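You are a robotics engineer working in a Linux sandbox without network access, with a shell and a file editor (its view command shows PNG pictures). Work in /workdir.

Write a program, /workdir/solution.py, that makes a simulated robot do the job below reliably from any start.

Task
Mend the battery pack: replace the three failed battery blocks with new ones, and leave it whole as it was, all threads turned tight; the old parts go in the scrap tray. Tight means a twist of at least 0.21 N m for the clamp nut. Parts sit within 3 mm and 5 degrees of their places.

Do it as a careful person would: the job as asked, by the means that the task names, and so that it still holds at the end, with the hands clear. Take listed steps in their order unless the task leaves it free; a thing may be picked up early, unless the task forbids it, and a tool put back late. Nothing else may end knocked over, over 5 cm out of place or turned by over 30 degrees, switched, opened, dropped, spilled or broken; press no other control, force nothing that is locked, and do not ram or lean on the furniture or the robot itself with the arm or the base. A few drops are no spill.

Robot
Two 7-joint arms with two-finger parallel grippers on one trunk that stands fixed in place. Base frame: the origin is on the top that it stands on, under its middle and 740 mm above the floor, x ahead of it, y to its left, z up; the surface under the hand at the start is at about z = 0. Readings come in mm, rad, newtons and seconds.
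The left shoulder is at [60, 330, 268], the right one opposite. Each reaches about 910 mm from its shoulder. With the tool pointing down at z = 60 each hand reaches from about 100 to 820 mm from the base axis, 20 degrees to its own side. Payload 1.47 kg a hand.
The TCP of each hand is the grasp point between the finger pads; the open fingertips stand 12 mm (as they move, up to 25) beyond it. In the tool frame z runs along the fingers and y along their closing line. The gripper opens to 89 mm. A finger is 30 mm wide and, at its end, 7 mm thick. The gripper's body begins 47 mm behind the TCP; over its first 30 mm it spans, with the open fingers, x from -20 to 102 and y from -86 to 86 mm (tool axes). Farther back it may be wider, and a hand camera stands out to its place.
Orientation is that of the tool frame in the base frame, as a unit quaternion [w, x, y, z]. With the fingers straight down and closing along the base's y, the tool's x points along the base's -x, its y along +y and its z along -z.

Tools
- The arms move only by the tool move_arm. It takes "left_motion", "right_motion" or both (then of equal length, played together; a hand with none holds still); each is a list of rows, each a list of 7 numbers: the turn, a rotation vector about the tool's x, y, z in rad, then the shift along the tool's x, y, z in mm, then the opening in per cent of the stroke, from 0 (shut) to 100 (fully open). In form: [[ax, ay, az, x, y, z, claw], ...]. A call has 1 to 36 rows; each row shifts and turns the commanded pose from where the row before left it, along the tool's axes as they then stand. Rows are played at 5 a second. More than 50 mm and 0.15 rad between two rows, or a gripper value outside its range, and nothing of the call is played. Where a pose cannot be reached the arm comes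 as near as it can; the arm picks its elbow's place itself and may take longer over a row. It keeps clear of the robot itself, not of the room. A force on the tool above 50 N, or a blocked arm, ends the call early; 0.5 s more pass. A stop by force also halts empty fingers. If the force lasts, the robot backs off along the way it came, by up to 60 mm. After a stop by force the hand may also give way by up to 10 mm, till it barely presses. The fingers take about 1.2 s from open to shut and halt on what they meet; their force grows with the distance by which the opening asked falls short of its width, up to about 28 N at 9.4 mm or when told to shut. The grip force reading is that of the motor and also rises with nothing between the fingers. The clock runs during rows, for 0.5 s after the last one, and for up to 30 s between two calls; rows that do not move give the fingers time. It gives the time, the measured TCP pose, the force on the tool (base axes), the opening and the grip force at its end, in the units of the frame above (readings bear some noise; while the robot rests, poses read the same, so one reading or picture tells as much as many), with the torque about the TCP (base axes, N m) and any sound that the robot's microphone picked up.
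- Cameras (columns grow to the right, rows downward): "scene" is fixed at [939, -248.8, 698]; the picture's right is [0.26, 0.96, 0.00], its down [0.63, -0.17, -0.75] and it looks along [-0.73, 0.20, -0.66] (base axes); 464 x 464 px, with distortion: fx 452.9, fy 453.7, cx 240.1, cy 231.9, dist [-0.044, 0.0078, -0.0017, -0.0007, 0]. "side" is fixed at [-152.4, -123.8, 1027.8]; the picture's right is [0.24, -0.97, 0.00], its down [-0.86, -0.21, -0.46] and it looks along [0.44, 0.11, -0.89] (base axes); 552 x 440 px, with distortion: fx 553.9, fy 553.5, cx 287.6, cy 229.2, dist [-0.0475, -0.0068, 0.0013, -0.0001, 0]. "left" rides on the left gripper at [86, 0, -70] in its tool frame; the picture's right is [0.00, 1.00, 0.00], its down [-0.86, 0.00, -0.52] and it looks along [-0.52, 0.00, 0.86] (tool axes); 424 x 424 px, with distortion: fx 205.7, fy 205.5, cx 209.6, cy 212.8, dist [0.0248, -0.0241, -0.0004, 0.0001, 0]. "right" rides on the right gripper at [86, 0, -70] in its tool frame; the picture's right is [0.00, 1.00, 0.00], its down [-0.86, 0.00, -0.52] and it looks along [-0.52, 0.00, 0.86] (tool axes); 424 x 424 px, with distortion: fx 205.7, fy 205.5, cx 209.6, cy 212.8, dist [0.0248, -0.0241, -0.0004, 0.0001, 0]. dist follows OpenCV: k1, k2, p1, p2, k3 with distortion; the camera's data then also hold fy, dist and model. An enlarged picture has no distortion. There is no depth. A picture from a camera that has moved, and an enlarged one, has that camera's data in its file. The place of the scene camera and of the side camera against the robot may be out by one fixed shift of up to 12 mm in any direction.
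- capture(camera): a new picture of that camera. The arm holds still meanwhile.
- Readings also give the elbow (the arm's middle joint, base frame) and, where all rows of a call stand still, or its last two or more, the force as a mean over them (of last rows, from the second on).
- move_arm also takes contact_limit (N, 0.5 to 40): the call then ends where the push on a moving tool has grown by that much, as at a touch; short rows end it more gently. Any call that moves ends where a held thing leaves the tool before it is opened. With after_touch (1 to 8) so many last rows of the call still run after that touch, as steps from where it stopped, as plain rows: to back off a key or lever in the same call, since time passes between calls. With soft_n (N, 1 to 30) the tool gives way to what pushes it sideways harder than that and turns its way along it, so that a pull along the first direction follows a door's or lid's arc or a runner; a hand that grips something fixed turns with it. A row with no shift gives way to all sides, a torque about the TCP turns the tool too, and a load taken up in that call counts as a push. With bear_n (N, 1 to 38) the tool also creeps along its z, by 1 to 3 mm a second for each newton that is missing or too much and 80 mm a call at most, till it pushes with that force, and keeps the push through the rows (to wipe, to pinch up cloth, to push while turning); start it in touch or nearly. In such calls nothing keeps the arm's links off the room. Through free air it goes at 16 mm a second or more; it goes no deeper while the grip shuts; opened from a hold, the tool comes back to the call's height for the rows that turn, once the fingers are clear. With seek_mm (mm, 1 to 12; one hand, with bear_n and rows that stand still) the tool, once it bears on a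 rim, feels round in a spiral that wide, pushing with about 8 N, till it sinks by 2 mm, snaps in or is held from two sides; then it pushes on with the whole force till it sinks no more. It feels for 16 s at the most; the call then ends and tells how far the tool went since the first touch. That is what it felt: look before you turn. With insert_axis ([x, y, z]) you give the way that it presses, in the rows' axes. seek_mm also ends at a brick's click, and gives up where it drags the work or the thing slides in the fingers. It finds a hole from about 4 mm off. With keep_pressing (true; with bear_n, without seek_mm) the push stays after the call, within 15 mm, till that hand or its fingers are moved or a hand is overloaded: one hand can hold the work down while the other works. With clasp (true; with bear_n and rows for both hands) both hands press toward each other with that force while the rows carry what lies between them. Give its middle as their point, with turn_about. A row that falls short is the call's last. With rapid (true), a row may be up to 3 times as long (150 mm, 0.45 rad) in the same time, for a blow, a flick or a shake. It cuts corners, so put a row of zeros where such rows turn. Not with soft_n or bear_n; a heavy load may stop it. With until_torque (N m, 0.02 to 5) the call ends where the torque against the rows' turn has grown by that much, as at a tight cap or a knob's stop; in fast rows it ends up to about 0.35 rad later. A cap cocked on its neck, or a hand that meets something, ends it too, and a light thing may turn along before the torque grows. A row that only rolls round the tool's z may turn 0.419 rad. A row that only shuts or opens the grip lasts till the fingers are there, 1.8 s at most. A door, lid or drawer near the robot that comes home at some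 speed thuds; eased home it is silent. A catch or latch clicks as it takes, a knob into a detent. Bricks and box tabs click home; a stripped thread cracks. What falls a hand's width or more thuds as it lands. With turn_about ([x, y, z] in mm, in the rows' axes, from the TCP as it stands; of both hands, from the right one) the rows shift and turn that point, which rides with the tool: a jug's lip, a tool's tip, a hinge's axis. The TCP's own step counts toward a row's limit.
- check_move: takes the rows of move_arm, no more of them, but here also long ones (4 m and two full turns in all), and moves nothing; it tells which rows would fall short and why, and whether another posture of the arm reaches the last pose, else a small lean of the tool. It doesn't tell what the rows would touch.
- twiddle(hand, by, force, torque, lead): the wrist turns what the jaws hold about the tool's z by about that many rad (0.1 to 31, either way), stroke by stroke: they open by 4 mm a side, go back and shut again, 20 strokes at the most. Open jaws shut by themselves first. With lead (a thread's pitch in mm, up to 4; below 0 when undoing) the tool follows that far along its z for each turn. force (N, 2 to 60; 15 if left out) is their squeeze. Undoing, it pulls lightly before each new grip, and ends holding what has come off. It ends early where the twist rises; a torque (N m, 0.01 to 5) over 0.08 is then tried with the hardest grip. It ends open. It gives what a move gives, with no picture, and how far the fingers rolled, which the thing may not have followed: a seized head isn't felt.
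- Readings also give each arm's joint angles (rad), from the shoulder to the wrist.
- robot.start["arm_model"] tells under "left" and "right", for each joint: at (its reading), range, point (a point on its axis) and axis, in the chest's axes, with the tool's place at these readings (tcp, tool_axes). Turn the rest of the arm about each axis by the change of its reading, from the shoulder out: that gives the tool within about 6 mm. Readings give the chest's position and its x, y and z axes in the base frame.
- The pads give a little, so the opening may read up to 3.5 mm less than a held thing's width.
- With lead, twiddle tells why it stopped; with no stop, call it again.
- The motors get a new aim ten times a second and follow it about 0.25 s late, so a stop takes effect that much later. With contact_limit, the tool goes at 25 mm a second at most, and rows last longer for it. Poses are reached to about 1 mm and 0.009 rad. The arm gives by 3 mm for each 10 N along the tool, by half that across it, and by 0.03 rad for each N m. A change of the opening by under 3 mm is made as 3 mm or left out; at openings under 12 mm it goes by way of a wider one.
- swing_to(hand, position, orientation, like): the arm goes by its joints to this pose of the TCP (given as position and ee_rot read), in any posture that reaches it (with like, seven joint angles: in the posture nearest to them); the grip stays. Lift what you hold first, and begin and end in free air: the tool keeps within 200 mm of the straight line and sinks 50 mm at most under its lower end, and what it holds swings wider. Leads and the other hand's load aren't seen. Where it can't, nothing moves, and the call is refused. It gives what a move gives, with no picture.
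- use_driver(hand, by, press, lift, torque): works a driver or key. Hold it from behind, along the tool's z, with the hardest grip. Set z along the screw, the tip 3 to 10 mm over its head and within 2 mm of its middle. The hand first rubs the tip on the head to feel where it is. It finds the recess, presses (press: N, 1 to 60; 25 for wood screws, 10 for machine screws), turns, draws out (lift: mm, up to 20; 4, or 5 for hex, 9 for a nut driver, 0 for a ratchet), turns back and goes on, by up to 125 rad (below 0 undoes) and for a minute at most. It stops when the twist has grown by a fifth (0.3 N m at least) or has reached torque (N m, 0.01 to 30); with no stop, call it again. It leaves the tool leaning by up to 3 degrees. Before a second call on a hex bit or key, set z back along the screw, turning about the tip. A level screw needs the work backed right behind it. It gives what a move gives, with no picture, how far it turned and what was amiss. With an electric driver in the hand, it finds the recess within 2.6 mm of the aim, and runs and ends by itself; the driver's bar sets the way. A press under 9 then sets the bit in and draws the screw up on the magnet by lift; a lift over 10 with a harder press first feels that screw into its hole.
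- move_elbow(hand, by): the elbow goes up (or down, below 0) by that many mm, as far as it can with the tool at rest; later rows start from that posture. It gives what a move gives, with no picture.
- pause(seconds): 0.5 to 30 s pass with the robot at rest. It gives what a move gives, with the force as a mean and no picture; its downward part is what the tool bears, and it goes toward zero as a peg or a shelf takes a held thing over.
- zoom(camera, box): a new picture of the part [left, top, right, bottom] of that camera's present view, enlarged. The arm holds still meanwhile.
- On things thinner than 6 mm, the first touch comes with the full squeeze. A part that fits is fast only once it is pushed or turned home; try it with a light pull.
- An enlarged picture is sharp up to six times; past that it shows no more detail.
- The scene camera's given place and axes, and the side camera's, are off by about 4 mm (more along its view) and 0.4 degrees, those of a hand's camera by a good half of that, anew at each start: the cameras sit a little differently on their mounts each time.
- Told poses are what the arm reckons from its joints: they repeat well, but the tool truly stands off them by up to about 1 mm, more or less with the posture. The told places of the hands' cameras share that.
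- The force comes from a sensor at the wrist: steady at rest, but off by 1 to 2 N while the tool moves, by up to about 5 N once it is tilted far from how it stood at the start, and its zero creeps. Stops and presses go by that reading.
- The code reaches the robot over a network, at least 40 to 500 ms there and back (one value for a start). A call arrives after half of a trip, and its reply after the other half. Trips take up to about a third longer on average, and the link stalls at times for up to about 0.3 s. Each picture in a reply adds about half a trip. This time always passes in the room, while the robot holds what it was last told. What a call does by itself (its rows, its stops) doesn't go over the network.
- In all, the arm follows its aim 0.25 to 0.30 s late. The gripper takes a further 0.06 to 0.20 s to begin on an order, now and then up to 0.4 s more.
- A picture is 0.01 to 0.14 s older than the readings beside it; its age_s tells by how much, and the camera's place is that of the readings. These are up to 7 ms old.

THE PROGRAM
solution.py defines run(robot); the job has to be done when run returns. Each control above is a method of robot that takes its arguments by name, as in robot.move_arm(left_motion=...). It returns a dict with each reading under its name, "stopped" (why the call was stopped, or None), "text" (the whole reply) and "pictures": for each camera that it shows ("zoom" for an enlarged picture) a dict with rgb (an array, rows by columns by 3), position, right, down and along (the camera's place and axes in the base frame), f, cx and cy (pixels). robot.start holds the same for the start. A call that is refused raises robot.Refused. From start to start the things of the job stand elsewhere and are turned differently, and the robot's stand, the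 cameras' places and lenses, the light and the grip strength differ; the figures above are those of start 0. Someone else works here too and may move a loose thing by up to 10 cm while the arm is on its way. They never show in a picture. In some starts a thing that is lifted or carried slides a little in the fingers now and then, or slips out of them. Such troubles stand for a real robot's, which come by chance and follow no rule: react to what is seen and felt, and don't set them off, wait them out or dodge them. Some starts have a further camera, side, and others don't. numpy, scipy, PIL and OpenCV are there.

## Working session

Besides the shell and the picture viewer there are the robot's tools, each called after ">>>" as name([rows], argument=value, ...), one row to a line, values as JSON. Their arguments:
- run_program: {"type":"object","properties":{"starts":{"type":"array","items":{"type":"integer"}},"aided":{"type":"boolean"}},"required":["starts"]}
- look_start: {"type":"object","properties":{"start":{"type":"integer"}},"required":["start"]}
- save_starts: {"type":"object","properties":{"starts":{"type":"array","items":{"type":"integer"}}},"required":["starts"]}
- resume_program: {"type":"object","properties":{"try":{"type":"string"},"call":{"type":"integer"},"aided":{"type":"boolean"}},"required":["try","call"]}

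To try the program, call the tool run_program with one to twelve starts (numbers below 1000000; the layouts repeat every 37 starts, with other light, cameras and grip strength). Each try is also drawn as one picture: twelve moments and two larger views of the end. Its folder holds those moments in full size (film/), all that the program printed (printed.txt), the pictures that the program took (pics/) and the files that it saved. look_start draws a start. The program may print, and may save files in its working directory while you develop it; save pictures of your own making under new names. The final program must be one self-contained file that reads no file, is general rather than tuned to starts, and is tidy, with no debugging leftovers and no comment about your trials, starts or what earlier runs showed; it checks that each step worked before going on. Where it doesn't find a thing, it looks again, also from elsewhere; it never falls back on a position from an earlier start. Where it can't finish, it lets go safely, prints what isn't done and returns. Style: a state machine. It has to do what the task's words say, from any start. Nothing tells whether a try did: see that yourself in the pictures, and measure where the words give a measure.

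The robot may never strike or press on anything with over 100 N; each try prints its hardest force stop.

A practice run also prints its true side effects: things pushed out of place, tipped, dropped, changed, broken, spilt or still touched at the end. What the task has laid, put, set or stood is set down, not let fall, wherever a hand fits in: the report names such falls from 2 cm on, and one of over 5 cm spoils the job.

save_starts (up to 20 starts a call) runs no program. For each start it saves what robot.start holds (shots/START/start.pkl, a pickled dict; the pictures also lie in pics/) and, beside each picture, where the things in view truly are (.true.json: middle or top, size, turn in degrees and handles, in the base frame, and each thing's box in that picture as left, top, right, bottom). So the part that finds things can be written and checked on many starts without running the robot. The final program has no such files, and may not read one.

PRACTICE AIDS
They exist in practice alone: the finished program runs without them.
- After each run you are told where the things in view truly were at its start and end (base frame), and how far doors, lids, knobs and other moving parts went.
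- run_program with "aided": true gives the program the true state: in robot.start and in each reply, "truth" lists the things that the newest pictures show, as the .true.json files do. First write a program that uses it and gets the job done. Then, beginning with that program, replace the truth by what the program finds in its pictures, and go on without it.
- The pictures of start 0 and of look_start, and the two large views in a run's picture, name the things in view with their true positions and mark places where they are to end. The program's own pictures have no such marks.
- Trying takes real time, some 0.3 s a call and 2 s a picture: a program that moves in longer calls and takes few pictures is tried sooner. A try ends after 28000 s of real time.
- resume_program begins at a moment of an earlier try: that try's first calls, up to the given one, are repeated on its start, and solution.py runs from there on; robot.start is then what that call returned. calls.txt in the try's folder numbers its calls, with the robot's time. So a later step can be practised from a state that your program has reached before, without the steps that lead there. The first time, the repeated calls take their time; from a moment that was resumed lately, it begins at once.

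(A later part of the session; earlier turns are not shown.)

```bash
cd /workdir; cat src/d_arm.py src/e_bench.py
```

```text
# ---------------------------------------------------------------- moving

SLIDE = 14.0    # how far a part may have slid down in the fingers


class Trouble(Exception):
    """A step did not go as it should."""


class Slip(Trouble):
    """A part fell out of the fingers."""


class Blocked(Trouble):
    """An arm did not get to a pose."""


class Arm:
    """One arm with its gripper and camera. It keeps track of the commanded pose, since rows are relative to it."""

    STROKE = 88.8       # mm of opening at 100 per cent
    WRIST = 145.0       # degrees that the last joint is turned either way when screwing
    PLAIN = (0, -31, -12, 119, -6, 90, 0)       # joint angles with the elbow up and the hand high, straight ahead

    def __init__(self, robot, side):
        self.robot, self.side, self.name = robot, side, f'{side} arm'
        self.sign = 1 if side == 'left' else -1
        self.readings = dict(robot.start)
        self.joints, self.first_pose = robot.start['arm_model'][side], self.pose
        self.shoulder = np.array(self.joints['point'][0][:2])
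        self.lens = View(robot.start['pictures'][side])
        self.camera_on_tool = inv(self.pose) @ self.lens.told
        self.mount = np.eye(4)          # correction of the camera's told place
        self.pack = None                # the pack's pose as this arm reckons it
        self.parked = False
        self.barred = []                # poses that it did not get to
        self.popped = False             # a bus bar was heard to come off its pins
        self.aim, self.landings = self.pose, 0
        self.opening = self.width
        self.grip = None                # the grip that it has on a part, or is about to take
        self.load, self.held = None, None   # the part in the fingers and its pose in the tool frame

    def read(self, name):
        return self.readings[f'{self.side}_{name}']

    @property
    def pose(self):
        w, x, y, z = self.read('ee_rot')
        T = np.eye(4)
        T[:3, :3] = Rotation.from_quat([x, y, z, w]).as_matrix()
        T[:3, 3] = self.read('position')
        return T

    @property
    def width(self):
        return float(self.read('width'))

    @property
    def angles(self):
        return np.degrees(self.read('joint angles'))

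    @property
    def wrist(self):
        return self.angles[6]

    @property
    def contorted(self):
        """Whether the shoulder or the wrist has turned over, which takes the joints to their stops."""
        return abs(self.angles[[2, 4]]).max() > 90 or self.angles[5] < 5

    def posed(self, angles):
        """The tool's pose at some joint angles."""
        T = np.eye(4)
        for angle, at, point, axis in zip(angles, *(self.joints[key] for key in ('at', 'point', 'axis'))):
            pivot = pose(*np.add(point, self.readings['chest position']))
            T = T @ pivot @ twist([0, 0, 0, *np.multiply(axis, angle - np.degrees(at))]) @ inv(pivot)
        return T @ self.first_pose

    def bearing(self, T):
        return np.degrees(np.arctan2(T[..., 1, 3] - self.shoulder[1], T[..., 0, 3] - self.shoulder[0]))

    def reach(self, T):
        """The level vector from the shoulder to the wrist with the tool at T."""
        return (T @ (*WRIST_POINT, 1))[..., :2] - self.shoulder

    def span(self, T):
        return np.linalg.norm(self.reach(T), axis=-1)

    def strain(self, T):
        """Prices a pose of the tool. Fingers that point away from the shoulder may make the wrist turn over."""
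        lean, outward = 1 + T[..., 2, 2], (T[..., :2, 2] * self.reach(T)).sum(-1) / (self.span(T) + 1)
        return abs(self.span(T) - 415) * (0.04 + 0.5 * lean) + 15 * lean + 100 * np.maximum(outward - 0.25, 0)

    def winding(self, T):
        """How far the wrist is turned from its lower stop with the tool at T; it cannot pass 0 or 360."""
        return (self.sign * (heading(T) - self.bearing(T)) + 5) % 360 - 5

    def upright(self, x, y, z, winding):
        """The tool pointing down at a place, with the wrist wound so far."""
        return pose(x, y, z, self.bearing(pose(x, y)) + self.sign * winding) @ DOWN

    def takes(self, T):
        """Whether a pose of the tool lies within the arm's range and the wrist's."""
        return within_lean(T) and 20 < self.winding(T) < 335 and 130 < self.span(T) < 700

    def hull(self):
        """Points on the hand and on what it holds, also where that may have slid to, in the tool frame."""
        points = gripper_points(round(max(self.width, self.opening)))
        if self.load is None:
            return points
        load = apply(self.held, self.load.model.skin[:200, :3])
        return np.r_[points, load, load + (0, 0, SLIDE - 4)]

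    # -- paths

    def back(self, T, distance):
        """The tool's pose after backing off: straight up with a load, else along its pads."""
        return backed(T, distance) if self.load is None else raised(T, distance)

    def line(self, target, step=40.0, start=None):
        """Poses in a straight line to a target that is turned but little."""
        start = self.aim if start is None else start
        whole = untwist(inv(start) @ target)
        count = int(max(np.linalg.norm(whole[:3]) / step, np.linalg.norm(whole[3:]) / 8) + 0.999)
        return [start @ twist(whole * k / count) for k in range(1, count + 1)]

    def sweep(self, start, end, turning):
        """Poses from start to end that keep off the shoulder and the wrist's stops.

        The hand turns during the stretch of the way given as turning.
        """
        share = np.linspace(0, 1, 401)[:, None]
        points = start[:3, 3] + share * (end[:3, 3] - start[:3, 3])
        offsets = points[:, :2] - self.shoulder
        radius = np.linalg.norm(offsets, axis=1, keepdims=True)
        least = np.minimum(radius[0] + share * (radius[-1] - radius[0]), 260)
        points[:, :2] = self.shoulder + offsets * np.maximum(least / radius, 1)
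        w0, w1 = self.wrist + 180 + wrap(self.winding(start) - self.wrist - 180), self.winding(end)
        lean0, lean1 = (untwist(inv(pose(yaw=heading(T)) @ DOWN) @ T)[3:] for T in (start, end))
        turn = ramp(share, *turning)
        bearing = np.degrees(np.unwrap(np.arctan2(offsets[:, 1], offsets[:, 0])))[:, None]
        path = np.c_[points, bearing + self.sign * (w0 + turn * (w1 - w0)), lean0 + turn * (lean1 - lean0)]
        steps = np.diff(path, axis=0)
        effort = np.maximum(np.linalg.norm(steps[:, :3], axis=1) / 42, np.linalg.norm(steps[:, 3:], axis=1) / 8)
        effort = np.r_[0, np.cumsum(effort + 1e-9)]
        marks = np.linspace(0, effort[-1], int(effort[-1]) + 2)[1:]
        return [pose(*p[:4]) @ DOWN @ twist([0, 0, 0, *p[4:]])
                for p in np.transpose([np.interp(marks, effort, column) for column in path.T])]

    def progress(self, poses):
        """The pose on a path that is nearest to the measured one: there a stop leaves the commanded pose."""
        nearest = []
        for a, b in zip(poses, poses[1:]):
            row, done = untwist(inv(a) @ b), untwist(inv(a) @ self.pose)
            part = row * np.clip(row @ done / (row @ row + 1e-9), -1, 1)
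            nearest.append((np.linalg.norm(done - part), a @ twist(part)))
        return min(nearest, key=lambda pair: pair[0])[1]

    def rows(self, poses):
        """Rows through the poses. The arm takes them rounded, so each makes up for what the last left out."""
        claw, at, rows = min(100.0, 100 * self.opening / self.STROKE), self.aim, []
        for T in poses:
            step = untwist(inv(at) @ T)
            turn, shift = np.radians(step[3:]).round(4), step[:3].round(1)
            rows.append([*turn.tolist(), *shift.tolist(), float(claw)])
            at = at @ twist([*shift, *np.degrees(turn)])
        return rows

    def reaches(self, poses):
        """Whether the arm can follow these poses from where it is."""
        if any(alike(T, barred, 40, 20) for T, barred in product(poses, self.barred)):
            return False
        stride = len(poses) // 36 + 1
        rows = self.rows(poses[(len(poses) - 1) % stride::stride])
        return 'fall short' not in self.robot.check_move(**{self.side + '_motion': rows})['text']

    # -- motions

    def play(self, poses, **options):
        """Moves through the poses. Tells whether a limit among the options ended the move early."""
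        for first in range(0, len(poses), 36):
            chunk = poses[first:first + 36]
            reply = self.robot.move_arm(**{self.side + '_motion': self.rows(chunk)}, **options)
            self.readings, self.parked = reply, False
            self.popped |= self.heard('pop')
            short = 'out of reach' in reply['text'] or reply['stopped'] and not options
            if short:
                self.aim, self.landings = self.pose, 0
            else:
                self.aim = self.progress([self.aim] + chunk) if reply['stopped'] else chunk[-1]
            if self.load is not None and (self.width < 6 or 'left the tool' in reply['text']):
                part = self.unload('astray')
                part.lost, part.fell, self.aim, self.landings = True, True, self.pose, 0
                raise Slip(f'the {part.name} slipped out of the fingers')
            if short:
                self.barred += [self.pose] if reply['stopped'] and 'leant' in reply['text'] else []
                raise Blocked(f'the {self.name} did not get there')
            if reply['stopped']:
                return True
        return False

    def fly(self, poses):
        """Moves through free air, where the measured pose tells how well the commanded one is known."""
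        if poses is None:
            raise Trouble(f'there is no way for the {self.name}')
        if poses:
            self.play(poses)
            self.landings += 1
            error = untwist(inv(self.aim) @ self.pose)
            self.aim = self.aim @ twist(error / (1 if abs(error).max() > 2.5 else min(self.landings, 6)))

    def feel(self, target, limit, step=8.0):
        """Moves in a line until the push grows by limit N; tells whether it did."""
        return self.play(self.line(target, step), contact_limit=limit)

    def bear(self, poses, force):
        """Moves through the poses while it pushes along the tool with a force."""
        self.play(poses, bear_n=force)
        self.aim, self.landings = self.pose, 0

    def lift_elbow(self):
        """Brings the elbow back up if it has drifted to the side."""
        if abs(np.sin(np.radians(self.angles[1:3])).prod()) > 0.2:
            self.readings = self.robot.move_elbow(hand=self.side, by=300)

    def swing(self, way):
        """Moves through a row of joint angles, in stretches so short that the tool cannot swing wide."""
        stretch = np.cumsum(abs(np.diff(way, axis=0)).max(1)) // 45
        for angles in way[1:][np.diff(stretch, append=-1) != 0]:
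            T = self.posed(angles)
            x, y, z, w = Rotation.from_matrix(T[:3, :3]).as_quat().tolist()
            with suppress(self.robot.Refused):
                self.readings = self.robot.swing_to(hand=self.side, position=T[:3, 3].tolist(),
                                                    orientation=[w, x, y, z], like=np.radians(angles).tolist())
        self.aim, self.landings, self.parked = self.pose, 0, False

    def hold(self, part, T):
        """Counts a part at the pose T as held. The fingers centre it and square it up."""
        off = untwist(inv(self.pose) @ T @ self.grip.pose)
        self.load, self.held = part, twist(off * (1, 0, 1, 0, 1, 0)) @ inv(self.grip.pose)
        part.place, part.fell = 'hand', False

    def unload(self, place):
        part, self.load = self.load, None
        part.place, part.pose = place, self.pose @ self.held
        return part

    def heard(self, sound):
        return any(sound in line for line in self.readings['text'].splitlines() if 'heard' in line)

    def set_fingers(self, opening):
        self.opening = opening
        self.play([self.aim])

    def room(self, way):
        """Degrees that the wrist can still turn clockwise (way 1) or back (way -1), as seen from above."""
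        return self.WRIST + self.sign * way * self.wrist

    def spin(self, start, axis, angle, lead=0.0, step=23.5, **options):
        """Turns clockwise from a pose about an upright axis, sinking by lead a turn.

        Gives the angle turned, and whether a limit ended the turn.
        """
        wrist, pivot = self.wrist, pose(*axis)
        poses = [pivot @ pose(z=-lead * a / 360, yaw=-a) @ inv(pivot) @ start
                 for a in np.linspace(0, angle, int(abs(angle) / step) + 2)]
        stopped = self.play(self.line(start, 5) + poses[1:], **options)
        rough = self.sign * (wrist - self.wrist)
        return rough + wrap(heading(start) - heading(self.pose) - rough), stopped

    # -- pictures

    def look(self, focus=None, at_load=False):
        """A picture from the hand's camera, enlarged round the points of focus if there are any."""
        height, width = self.lens.open.shape
        side = width
        if focus is not None:
            pixels = self.lens.project(focus, self.pose @ self.camera_on_tool @ self.mount)[0]
            low, high = pixels.min(0).clip(0, width), pixels.max(0).clip(0, width)
            side = int(max((high - low).max() * 1.1 + 24, width / 5.5))
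        if side < 0.85 * width:
            left, top = (int(v) for v in ((low + high - side) / 2).clip(0, (width - side, height - side)))
            picture = self.robot.zoom(camera=self.side, box=[left, top, left + side, top + side])['pictures']['zoom']
        else:
            picture = self.robot.capture(camera=self.side)['pictures'][self.side]
        cover = gripper_solids(self.width)
        if self.load is not None and not at_load:
            load = apply(self.held, self.load.model.corners * (1.03, 1.15, 1))
            cover.append(np.r_[load, load + (0, 0, SLIDE - 4)])
        return View(picture, self.mount, [apply(self.pose, solid) for solid in cover])


# ---------------------------------------------------------------- the bench

SAFE_HEIGHT = 80.0      # above whatever may stand on the table unseen


class Part:
    """A thing on the bench. Its place is 'pack', 'table', 'tray', 'hand' or, if it lies any other way, 'astray'."""

    def __init__(self, name, model, home=None):
        self.name, self.model = name, model
        self.place, self.pose = None if home is None else 'pack', None
        self.home = np.eye(4) if home is None else home     # where it belongs, in the pack's frame
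        self.lost = True        # it has to be looked for
        self.arm = None         # the arm that takes it off the pack
        self.spot = None        # room on the table that is kept for it
        self.fast = True        # turned tight, or snapped home
        self.fell = False       # it came to lie where it does by slipping out of the fingers
        self.tries = 0          # to take it from there
        self.failures = []      # grips that did not work
        self.drags = []         # ways that it has been drawn since it was last taken


def gap(points, things):
    """How far each point is from the nearest of some things, given as (model, pose); below 0 inside."""
    gaps = np.full(points.shape[:-1], 150.0)
    for model, T in things:
        local = apply(inv(T), points)
        apart = outside(abs(local - model.centre) - model.half)
        near = apart < np.minimum(gaps, 20)
        apart[near] = model.gap(local[near])
        gaps = np.minimum(gaps, apart)
    return gaps


def clearance(tool, points, things):
    """The least gap that points on the tool have on its way in to a pose."""
    return gap(np.array([apply(backed(tool, way), points) for way in (0, 12, 30, 60, 110)]), things).min()


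def best_opening(tool, width, things):
    """The opening that leaves the fingers most room round a part that is among the things, as (room, opening)."""
    openings = [round(width + extra, 1) for extra in (3.4, 6, 11, 20)]
    return max(((min(clearance(tool, gripper_points(opening), things), 9), opening) for opening in openings),
               key=lambda choice: choice[0])


class Bench:
    """What stands on the table, for keeping clear of it and for finding room and grips."""

    CELL = 5.0

    def __init__(self, parts, arms):
        self.parts = parts
        self.fixtures = [(COLUMN, pose(*at)) for at in ((0, 0), *(arm.shoulder for arm in arms))]
        self.floor = grid((350, 0), (350, 650), self.CELL, 0)
        self.bare = np.zeros(self.floor.shape[:2])      # room to anything unknown, and half that to the top's edge
        self.top = np.array([[0, -650], [700, 650]])    # limits of the table top

    def chart(self, views, pack):
        """Maps the table top, the leaflet that leans behind the pack and whatever else lies about.

        Beyond the top's sides there may be walls.
        """
        table = cv2.blur(mosaic(views, ['table'], self.floor)[0]['table'], (3, 3)) > 0.5
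        inner = self.floor[distance_transform_edt(np.pad(table, 1))[1:-1, 1:-1] > 4, :2]
        self.top = np.array([inner.min(0) - 15, inner.max(0) + 15])
        self.fixtures += [(WALL, pose(350, side * (max(side * edge, 540) + 120 + WALL.half[1])))
                          for side, edge in zip((-1, 1), self.top[:, 1])]
        near, far = pack[:2, 3] + (50, -330), (self.top[1, 0] - 100, pack[1, 3] + 330)
        score, foot = detect(views, LEAFLET_FOOT, (near + far) / 2, (far - near) / 2, self.CELL, yaws=(-30, 30))[0]
        if score > 0.3:
            self.fixtures.append((LEAFLET, foot @ pose(pitch=22) @ pose(LEAFLET.half[0], 0, -80)))
        odd = np.max([view.sample(view.open * (1 - view.expect(self.things(), self.top).known),
                                  view.project(self.floor)[0]) for view in views], 0) > 0.5
        odd = cv2.morphologyEx(np.uint8(odd & ~table), cv2.MORPH_OPEN, np.ones((3, 3))) > 0
        on_top = ((self.floor[..., :2] > inner.min(0)) & (self.floor[..., :2] < inner.max(0))).all(-1)
        self.bare = self.CELL * np.minimum(distance_transform_edt(~odd), distance_transform_edt(on_top) / 2)

    def things(self, *skip):
        """The model and pose of all that is known, but for the parts and places to skip."""
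        return self.fixtures + [(part.model, part.pose) for part in self.parts
                                if not part.lost and part not in skip and part.place not in (*skip, 'hand')]

    def contents(self, holder):
        """A part and, if it is the pack or the tray, all that is in it."""
        return [part for part in self.parts
                if part is holder or holder.model in (PACK, TRAY) and part.place == holder.place]

    def shift(self, holder, T):
        """Takes note that a part stands at T, with all that is in it."""
        move = T @ inv(holder.pose)
        for part in self.contents(holder):
            part.pose = move @ part.pose

    def grasps(self, part, T, arms, rank):
        """Ways to take a part that lies at T, the best first, as (arm, grip, opening); rank prices an arm and grip."""
        things = self.things(part) + [(part.model, T)]

        def priced(grips):
            for (number, grip), arm in product(enumerate(grips), arms):
                tool = T @ grip.pose
                if tool[2, 2] < -0.5 and arm.takes(tool):
                    failed = sum(alike(grip.pose, other.pose, 12, 25) for other in part.failures)
                    cost = (rank(arm, grip) + grip.cost + 60 * failed + arm.strain(tool)
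                            + abs(arm.winding(tool) - arm.winding(arm.aim)) / 60)
                    yield cost, (grip.cost, number, arm.side), arm, grip, None

        queue = [(45, (), None, None, None), *priced(part.model.usual_grips)]
        heapify(queue)
        while queue:
            cost, key, arm, grip, opening = heappop(queue)
            if arm is None:
                for entry in priced(part.model.other_grips):
                    heappush(queue, (entry[0] + cost, *entry[1:]))
            elif opening is not None:
                yield arm, grip, opening
            else:
                tool = T @ grip.pose
                points = apply(tool, gripper_points(round(grip.width + 3.4, 1)))
                if points[:, 2].min() > 1.5 and gap(points, things).min() > -0.8:
                    room, opening = best_opening(tool, grip.width, things)
                    low = apply(tool, gripper_points(opening))[:, 2].min()
                    if room > -0.8 and low > 1.5:
                        heappush(queue, (cost + 60 / (room + 1.2) + 10 / low, key, arm, grip, opening))

    def free_spots(self, arm, part, rest, grip, tray=None):
        """Poses in which an arm can lay a part on the bare table or in the tray, as (cost, pose), the best first.

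        Room that is kept for other parts comes last.
        """
        things = self.things(part)
        if tray:
            floor = grid((0, 0), TRAY.half[:2], self.CELL, 0)
            layouts = [(0, raised(tray.pose, TRAY_FLOOR), floor, (TRAY.half - 4 - abs(floor))[..., :2].min(-1),
                        self.things(part, tray))]
        else:
            kept = [(other.model, other.spot) for other in self.parts if other is not part and other.spot is not None]
            layouts = [(toll, np.eye(4), self.floor, self.bare, others)
                       for toll, others in ((0, things + kept), (200, things))[:1 + bool(kept)]]
        half = abs(apply(rest, part.model.corners)).max(0)[:2]
        offsets = grid((0, 0), (half.max() + 10,) * 2, self.CELL, 0)
        hand = gripper_points(round(part.model.width + 11))
        hull = np.r_[hand, apply(inv(grip), part.model.skin[:200, :3])]
        for toll, frame, floor, bare, others in layouts:
            places, spots = apply(frame, floor), {}
            room = np.float32(np.min([bare, *(gap(places + (0, 0, z), others) for z in (8, 45))], 0))
            for yaw in range(0, 360, 90 if tray else 15):
                margin = cv2.erode(room, np.uint8((abs(offsets @ pose(yaw=yaw)[:3, :3])[..., :2] <= half + 1).all(-1)))
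                tools = np.tile(frame @ pose(yaw=yaw) @ rest @ grip, (*margin.shape, 1, 1))
                tools[..., :3, 3] += places - frame[:3, 3]
                span, winding = arm.span(tools), arm.winding(tools)
                cost = (toll + np.linalg.norm(places - part.pose[:3, 3], axis=-1) / 20 + arm.strain(tools)
                        + abs(winding - arm.winding(part.pose @ grip)) / 30
                        + np.maximum(-arm.sign * places[..., 1], 0) / 4
                        - (np.linalg.norm(floor, axis=-1) / 2 if tray else np.minimum(margin, 50)))
                usable = (margin > 12) & (span > (160 if tray else 235)) & (span < 600) & (abs(winding - 180) < 140)
                for i, j in sorted(np.argwhere(usable), key=lambda at: -cost[at[0], at[1]]):
                    spots[yaw, i // 10, j // 10] = cost[i, j], *floor[i, j], yaw
            for cost, *spot in sorted(spots.values()):
                T = frame @ pose(*spot) @ rest
                if clearance(T @ grip, hull, others) > 10 and (not tray or clearance(T @ grip, hand, things) > 1):
                    yield cost, T

    def unwinding(self, arm):
        """Joint angles that lead to the plain posture: of all joints at once or with the wrist first or last."""
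        def room(way):
            points = np.array([apply(arm.posed(angles), hull) for angles in way])
            return min(gap(points, self.things()).min(), points[..., 2].min() - SAFE_HEIGHT)

        hull, share, wrist = arm.hull(), np.linspace(0, 1, 41)[:, None], np.arange(7) > 3
        return max((arm.angles + ramp(share, begin, begin + length) * (arm.PLAIN - arm.angles)
                    for begin, length in ((0, 1), (wrist / 2, 0.5), (~wrist / 2, 0.5))), key=room)

    def hover(self, arm, T):
        """The nearest pose back from T at which the hand can move sideways."""
        ways, hull = np.arange(0, 200, 6.0), arm.hull()
        points = np.array([apply(arm.back(T, way), hull) for way in ways])
        gaps = gap(points, self.things()).min(1)
        blocked = (gaps < min(12, gaps[-1] - 1)) | (points[..., 2].min(1) < SAFE_HEIGHT)
        return arm.back(T, ways[blocked].max(initial=-6) + 6)

    def route(self, arm, target):
        """Poses to a target in free air: up as far as needed, across, and down. None if there is no way."""
        hull, things, ends = arm.hull(), self.things(), (arm.aim, target)
        margin = min(8, *(gap(apply(T, hull), things).min() - 1 for T in ends))
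        lowest = max(max(T[2, 3], SAFE_HEIGHT + T[2, 3] - apply(T, hull)[:, 2].min()) for T in ends)
        for height, turning in product(np.arange(lowest, lowest + 330, 20), ((0, 1), (0, 0.4), (0.6, 1))):
            start, end = (raised(T, height - T[2, 3]) for T in ends)
            way = arm.sweep(start, end, turning)
            points = np.array([apply(T, hull) for T in way])
            if points[..., 2].min() > SAFE_HEIGHT - 8 and gap(points, things).min() > margin:
                return arm.line(start) + way + arm.line(target, start=end)
        return None
```

```bash
cd /workdir; cat src/f_hands.py
```

```text
# ---------------------------------------------------------------- handling

# How far each freedom of a pose may be off before a fit: x, y, z, roll, pitch, yaw.
STANDING, END_SEEN = (5, 5, 0.01, 0.01, 0.01, 4), (0.1, 5, 0.7, 0.01, 0.01, 2)
LYING, IN_HAND, MOUNT = (3, 3, 3, 3, 3, 3), (0.2, 0.5, 4, 0.1, 0.1, 0.5), (3, 3, 4, 0.3, 0.3, 0.3)
GOOD_FIT = 0.45
SNUG, ENOUGH, TIGHT = 0.15, 0.27, 0.36      # twists, in N m
# Shifts of a part along and across itself, and of its ends in a turn, that are tried when it does not go in.
NUDGES = ((0, 0, 0), (1.1, 0, 0), (-1.1, 0, 0), (0, 1.1, 0), (0, -1.1, 0), (0, 0, 1), (0, 0, -1),
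          *product((1.1, -1.1), (1.1, -1.1), (0,)), (2.3, 0, 0), (-2.3, 0, 0))


class Hands:
    """The skills that the steps of the job are made of. One arm works at a time; the other is parked."""

    def __init__(self, robot, pack, parts):
        self.pack = pack
        self.arms = [Arm(robot, side) for side in ('left', 'right')]
        self.bench = Bench(parts, self.arms)

    # -- getting about

    def unwind(self):
        """Takes the working arm up, and back into the plain posture."""
        arm = self.arm
        with suppress(Blocked):
            arm.fly(arm.line(raised(arm.aim, max(600 - apply(arm.aim, WRIST_POINT)[2], 0))))
        arm.swing(self.bench.unwinding(arm))

    def route(self, target):
        """Poses to a target in free air, once the working arm is in a posture to set out from."""
        if self.arm.contorted and self.arm.load is None:
            self.unwind()
        self.arm.lift_elbow()
        return self.bench.route(self.arm, target)

    def travel(self, target):
        self.arm.fly(self.route(target))

    def approach(self, T):
        self.travel(self.bench.hover(self.arm, T))

    def rise(self):
        self.arm.fly(self.arm.line(self.bench.hover(self.arm, self.arm.aim), 12))

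    def park(self, arm):
        """Takes an arm out of the other's way, to its own side."""
        for _ in range(2):
            if not arm.parked:
                self.arm = arm
                self.travel(arm.upright(330, arm.sign * 500, 380, np.clip(arm.winding(arm.aim), 60, 300)))
                arm.lift_elbow()
                arm.parked = not arm.contorted

    def use(self, arm):
        self.park(self.arms[arm is self.arms[0]])
        self.arm = arm
        if arm.pack is not None:
            self.bench.shift(self.pack, arm.pack)

    def nearest(self, T):
        return min(self.arms, key=lambda arm: arm.span(T))

    def can_go(self, T):
        """Whether the working arm gets to a pose, coming from above."""
        above = self.bench.hover(self.arm, T)
        route = self.route(above)
        return route is not None and self.arm.reaches(route + self.arm.line(T, 20, above))

    def first_reachable(self, choices):
        """The first of some (arm, tool pose, opening, choice) that can be reached; that arm is then the working one."""
        missed = []
        for arm, tool, opening, choice in choices:
            if len(missed) > 24:
                break
            if not any(other is arm and alike(T, tool, 70, 14) for other, T in missed):
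                self.use(arm)
                arm.opening = opening
                if self.can_go(tool):
                    return choice
                missed.append((arm, tool))
        return None

    def advance(self, target, slack, overshoot=0.0, rim=0.0):
        """Goes in to a pose from above, feeling its way; tells whether it came within slack mm of it.

        From the height of a rim on it goes slowly, and it pushes harder only once it is past that.
        """
        arm = self.arm
        way = (arm.back(target, 1) - target)[:3, 3]
        above, end = arm.back(target, (arm.aim - target)[:3, 3] @ way), arm.back(target, -overshoot)
        if not alike(arm.aim, above, 0.15, 0.1):
            arm.fly(arm.line(above))
        slow = arm.back(target, rim + 3) if rim else end
        arm.play(arm.line(slow, 8) + arm.line(end, 1.8, slow), contact_limit=4)
        if slack <= (arm.pose - target)[:3, 3] @ way < (rim - 4 if rim else np.inf):
            arm.feel(end, 9, 2 if rim else 8)
        return (arm.pose - target)[:3, 3] @ way < slack

    # -- looking

    def look(self, focus, *skip):
        return self.arm.look(focus).expect(self.bench.things(*skip), self.bench.top)

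    def orbit(self, centre, height, aside, focus, turn):
        """Views from all round a place, as far as the arm gets there."""
        arm, views = self.arm, []
        windings = np.array([30, 120, 210, 300]) + turn % 30
        for winding in windings[::-1 if arm.winding(arm.aim) > 180 else 1]:
            x, y = apply(arm.upright(*centre, 0, winding), (aside, 0, 0))[:2]
            offset = np.array([max(x, 210), y]) - arm.shoulder
            x, y = arm.shoulder + offset * np.clip(np.linalg.norm(offset), 270, 600) / np.linalg.norm(offset)
            tool = self.bench.hover(arm, arm.upright(x, y, height, winding))
            if self.can_go(tool):
                self.travel(tool)
                views.append(self.look(focus))
        return views

    def sight(self, part, spread=STANDING, strict=False):
        """Looks at a part where it is thought to be; tells whether it is there. Unless strict, its colours will do.

        Its pose is put right if it stands a little off, but in the pack it has to be in its seat.
        """
        model, views = part.model, [self.look(apply(part.pose, part.model.corners * 1.1), part)]
        nearby = refine(views, model, np.array([part.pose] * 4), ((4, 600, 8, 8), (2, 2000, 8, 2)), True)[0]
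        guesses = [(part.pose, (2, 1.5, 1))] * (part.place == 'pack') + [(part.pose, WIDE), (nearby, WIDE)]
        for T, spans in guesses if part.place != 'astray' else ():
            T, _, quality = fit(views, model, T, spread, spans)
            if quality > GOOD_FIT:
                T = levelled(T, part.pose[2, 3])
                if part.place == 'pack':
                    part.lost = not alike(T, part.pose, 3, 360)
                elif not alike(T, part.pose, 1.2, 1):
                    self.bench.shift(part, T)
                return not part.lost
        (here, area), (there, _) = (np.ravel(weigh(views, model.skin, T[None])) for T in (part.pose, nearby))
        part.lost = strict or likeness(views, model, part.pose)[0] < 0.5 or here + 0.06 * area < 0.78 * there
        return not part.lost

    def see_load(self):
        """Sees how far a block has slid down in the fingers."""
        arm, model = self.arm, self.arm.load.model
        views = [arm.look(apply(arm.pose @ arm.held, model.corners), at_load=True)]
        T, _, quality = max((fit(views, model, arm.pose @ pose(z=slide) @ arm.held, IN_HAND, (4, 2, 1, 1))
                             for slide in (0, 4, 8, 12)), key=lambda result: result[2])
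        if quality > GOOD_FIT:
            arm.held[2, 3] = (inv(arm.pose) @ T)[2, 3]

    def feel_load(self, seat, rim):
        """Lets a bar touch the posts of its seat beside its holes. That levels it and tells how far it has slid."""
        arm = self.arm
        tool = raised(seat, rim) @ pose(x=6.5) @ inv(arm.held)
        self.approach(tool)
        if not self.advance(tool, SLIDE, overshoot=4, rim=SLIDE) or (arm.pose - tool)[2, 3] < -2.5:
            raise Trouble(f'the {arm.load.name} does not meet its posts')
        arm.held = pose(z=(arm.pose - tool)[2, 3]) @ arm.held
        self.rise()

    # -- taking

    def close_in(self, part):
        """Brings the open fingers round a part, looking on the way; tells whether it stayed where it was."""
        grip, length = self.arm.grip, part.model.half[0]
        long = length > 100 and part.place != 'astray' and grip.cost == 0
        over_end = self.bench.hover(self.arm, part.pose @ grip.pose @ pose(x=length - 90))
        self.approach(over_end if long and self.can_go(over_end) else part.pose @ grip.pose)
        if not self.sight(part):
            return False
        if long:
            self.approach(part.pose @ grip.pose)
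        for way in (0,) if part.place == 'pack' or part.model.half[2] > 25 else (32, 0):
            if not self.advance(backed(part.pose @ grip.pose, way), 2.5):
                part.lost = part.place != 'pack'
                raise Trouble(f'the fingers do not get round the {part.name}')
            if part.place != 'pack' and not self.sight(part, END_SEEN if long else STANDING):
                self.rise()
                return False
        return True

    def reach_for(self, part, arms, rank):
        """Brings open fingers round a part. Where no grip fits, it is drawn into the open instead."""
        ways = self.bench.grasps(part, part.pose, arms, rank)
        grip = self.first_reachable((arm, part.pose @ grip.pose, opening, grip) for arm, grip, opening in ways)
        if grip is None:
            self.drag(part)
            return False
        self.arm.grip = grip
        try:
            return self.close_in(part)
        except Trouble:
            part.failures.append(grip)
            raise

    def squeeze(self, part):
        arm = self.arm
        arm.set_fingers(0)
        if abs(arm.width - arm.grip.width) > (4 if arm.grip.cost == 0 else 7):
            part.lost = part.place != 'pack'
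            part.failures.append(arm.grip)
            raise Trouble(f'the fingers did not close on the {part.name}')

    def pick(self, part, arms, rank):
        """Takes a part up; tells whether it has it. One that lies astray may be caught, so it is lifted gently."""
        part.tries += 1
        if not self.reach_for(part, arms, rank):
            return False
        arm, astray = self.arm, part.place == 'astray'
        self.squeeze(part)
        arm.hold(part, part.pose)
        before = arm.aim
        if astray and arm.feel(self.bench.hover(arm, before), 18):
            arm.feel(before, 10)
            self.let_go('astray')
            part.lost = True
            part.failures.append(arm.grip)
            raise Trouble(f'the {part.name} is caught')
        self.rise()
        part.tries, part.failures, part.drags = 0, [], []
        return True

    def drag(self, part):
        """Draws a part toward open room, with shut fingertips pressed on it; rather not along a line tried before."""
        if part.place == 'pack':
            raise Trouble(f'no hand gets to the {part.name}')
        things, skin, hand = self.bench.things(part), part.model.skin[:400], gripper_points(0)
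        points, middle = apply(part.pose, skin[:, :3]), apply(part.pose, part.model.centre)
        tops = points[skin[:, 3:6] @ part.pose[2, :3] > 0.7 * np.linalg.norm(skin[:, 3:6], axis=1)]
        tops = tops[np.argsort(np.linalg.norm((tops - middle)[:, :2], axis=1) - tops[:, 2])[:60:4]]
        ways = ring(0, 0, 0, 50)
        rooms = gap(points + np.multiply.outer((0.1, 0.3, 0.6, 1), ways)[:, :, None], things).min(-1)
        remote = np.linalg.norm((middle + ways)[:, :2] - (350, 0), axis=1)
        stale = sum((ways @ way / (way @ way)) ** 4 for way in part.drags)
        worth = np.minimum(rooms, 30).sum(0) + 20 * np.minimum(rooms.min(0), 0) - remote / 20 - 100 * stale

        def choices():
            for way, top, yaw, arm in product(ways[np.argsort(-worth)[:3]], tops, range(0, 360, 30), self.arms):
                tool = pose(*top, yaw) @ pose(z=fingertip(0)) @ DOWN
                end = pose(*way) @ tool
                if all(arm.takes(T) and clearance(T, hand, things) > 1.5 for T in (tool, end)):
                    yield arm, tool, 0, (tool, end)

        choice = self.first_reachable(choices())
        if choice is None:
            raise Trouble(f'no hand gets to the {part.name}')
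        arm, (tool, end) = self.arm, choice
        part.drags.append((end - tool)[:3, 3])
        self.approach(tool)
        part.lost = True
        if self.advance(tool, 6, overshoot=6):
            arm.bear(arm.line(raised(end, arm.aim[2, 3] - tool[2, 3]), 4), 7)
        self.rise()

    # -- placing

    def let_go(self, place, seat=None):
        """Opens the fingers as far as there is room. The part is taken to stand in a seat if one is given."""
        arm = self.arm
        part, tool = arm.unload(place), arm.aim
        if seat is not None:
            tool = pose(*(seat - part.pose)[:3, 3]) @ arm.pose
            part.pose = seat
        opening = best_opening(tool, arm.grip.width, self.bench.things())[1]
        sunk = 1.5 - apply(arm.aim, gripper_points(opening))[:, 2].min()
        arm.play(arm.line(raised(arm.aim, max(sunk, 0))))
        arm.set_fingers(opening)

    def topple(self):
        """Lets go of a bar that stands on an edge, and draws it over with the upper finger."""
        arm, way = self.arm, -self.arm.aim[:3, 2] * (1, 1, 0)
        arm.unload('astray')
        arm.opening, slid = arm.width + 3.5, pose(*16 * way / np.linalg.norm(way)) @ arm.aim
        arm.play(arm.line(slid, 2) + arm.line(raised(slid, 30), 6, slid))

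    def bring_over(self, spots):
        """Carries the load over the first of the spots that the arm gets to, and gives that spot."""
        arm = self.arm
        spot = self.first_reachable((arm, spot @ inv(arm.held), 0, spot) for spot in spots)
        if spot is None:
            raise Trouble(f'there is no room for the {arm.load.name}')
        self.approach(spot @ inv(arm.held))
        return spot

    def set_down(self, spot, place):
        """Lays the load on a spot that the hand is over. If it does not stand there as meant, it counts as lost."""
        arm, part = self.arm, self.arm.load
        if not self.advance(spot @ inv(arm.held), SLIDE, overshoot=6):
            self.bench.bare[np.linalg.norm(self.bench.floor - spot[:3, 3], axis=-1) < 40] = 0
            for other in self.bench.parts:
                near = other.place in ('table', 'tray', 'astray') and np.linalg.norm((other.pose - spot)[:2, 3]) < 250
                other.lost |= near
            raise Trouble(f'the {part.name} met something on its way down')
        if arm.grip.cost == 0:
            self.let_go(place, levelled(arm.pose @ arm.held, spot[2, 3]))
        elif part.model.nearest_rest(spot)[0] % 1:
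            self.topple()
        else:
            self.let_go('astray')
        self.rise()
        part.lost = part.place == 'astray' or not self.sight(part)

    def insert(self, goal, rim, slack, holds=lambda: True, prepare=lambda: None):
        """Brings the load down past a rim into its seat, trying round it until it goes in and holds."""
        arm = self.arm
        for along, across, turn in NUDGES:
            seat = goal @ pose(along, across, 0, np.degrees(turn / arm.load.model.half[0]))
            self.approach(seat @ inv(arm.held))
            prepare()
            if self.advance(seat @ inv(arm.held), slack, 5, rim) and holds():
                return
            self.rise()
        raise Trouble(f'the {arm.load.name} does not go into its place')

    def snaps(self):
        """Presses the load down, harder and harder; tells whether it snapped home."""
        for force in (30, 38):
            self.arm.bear([self.arm.aim] * 6, force)
            if self.arm.heard('snap'):
                return True
        return False

    def touch(self, bar):
        """Sets the shut fingertips on a bar in the pack; gives how much too high its top is."""
        arm, top = self.arm, raised(bar.pose, 2 * bar.model.half[2] + fingertip(0)) @ DOWN
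        tool = min((top, top @ pose(yaw=180)), key=lambda T: abs(arm.winding(T) - 180))
        arm.set_fingers(0)
        self.approach(tool)
        self.advance(tool, 2, overshoot=4)
        return (arm.pose - tool)[2, 3]

    # -- threads

    def regrip(self, nut, way):
        """Takes a fresh grip on a nut, with the wrist wound back for a turn clockwise (way 1) or back (way -1)."""
        arm, axis = self.arm, nut.pose[:2, 3]
        if arm.opening < NUT.width:
            arm.set_fingers(NUT.width + 9)
        arm.spin(pose(*axis, nut.pose[2, 3] + NUT.height, heading(arm.aim)) @ DOWN, axis, -way * max(arm.room(-way), 0))
        self.squeeze(nut)

    def turn(self, nut, angle, **options):
        """Turns the nut in the fingers clockwise; tells whether a limit among the options stopped it."""
        turned, stopped = self.arm.spin(self.arm.aim, nut.pose[:2, 3], angle, THREAD, **options)
        nut.pose = raised(nut.pose, -turned * THREAD / 360)
        return stopped

    def wring(self, nut, goal):
        """Turns a nut on in steps until it bears a twist at rest; gives the most that it bore."""
        arm, most = self.arm, 0.0
        for _ in range(140):
            if arm.opening > 0 or arm.room(1) < 0:
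                self.regrip(nut, 1)
            self.turn(nut, 15 if most < 0.13 else 4)
            most = max(most, arm.read('ft_torque')[2])
            if most > goal:
                break
        nut.pose = levelled(nut.pose, NUT_SEAT if most > SNUG else max(nut.pose[2, 3], NUT_SEAT))
        return most

    def on_thread(self):
        """Tries the nut in the fingers with a light pull; if it comes off, it stays lifted."""
        arm, before = self.arm, self.arm.aim
        if not arm.feel(raised(before, 6), 5, 1.5):
            return False
        arm.play([before])
        return True
```

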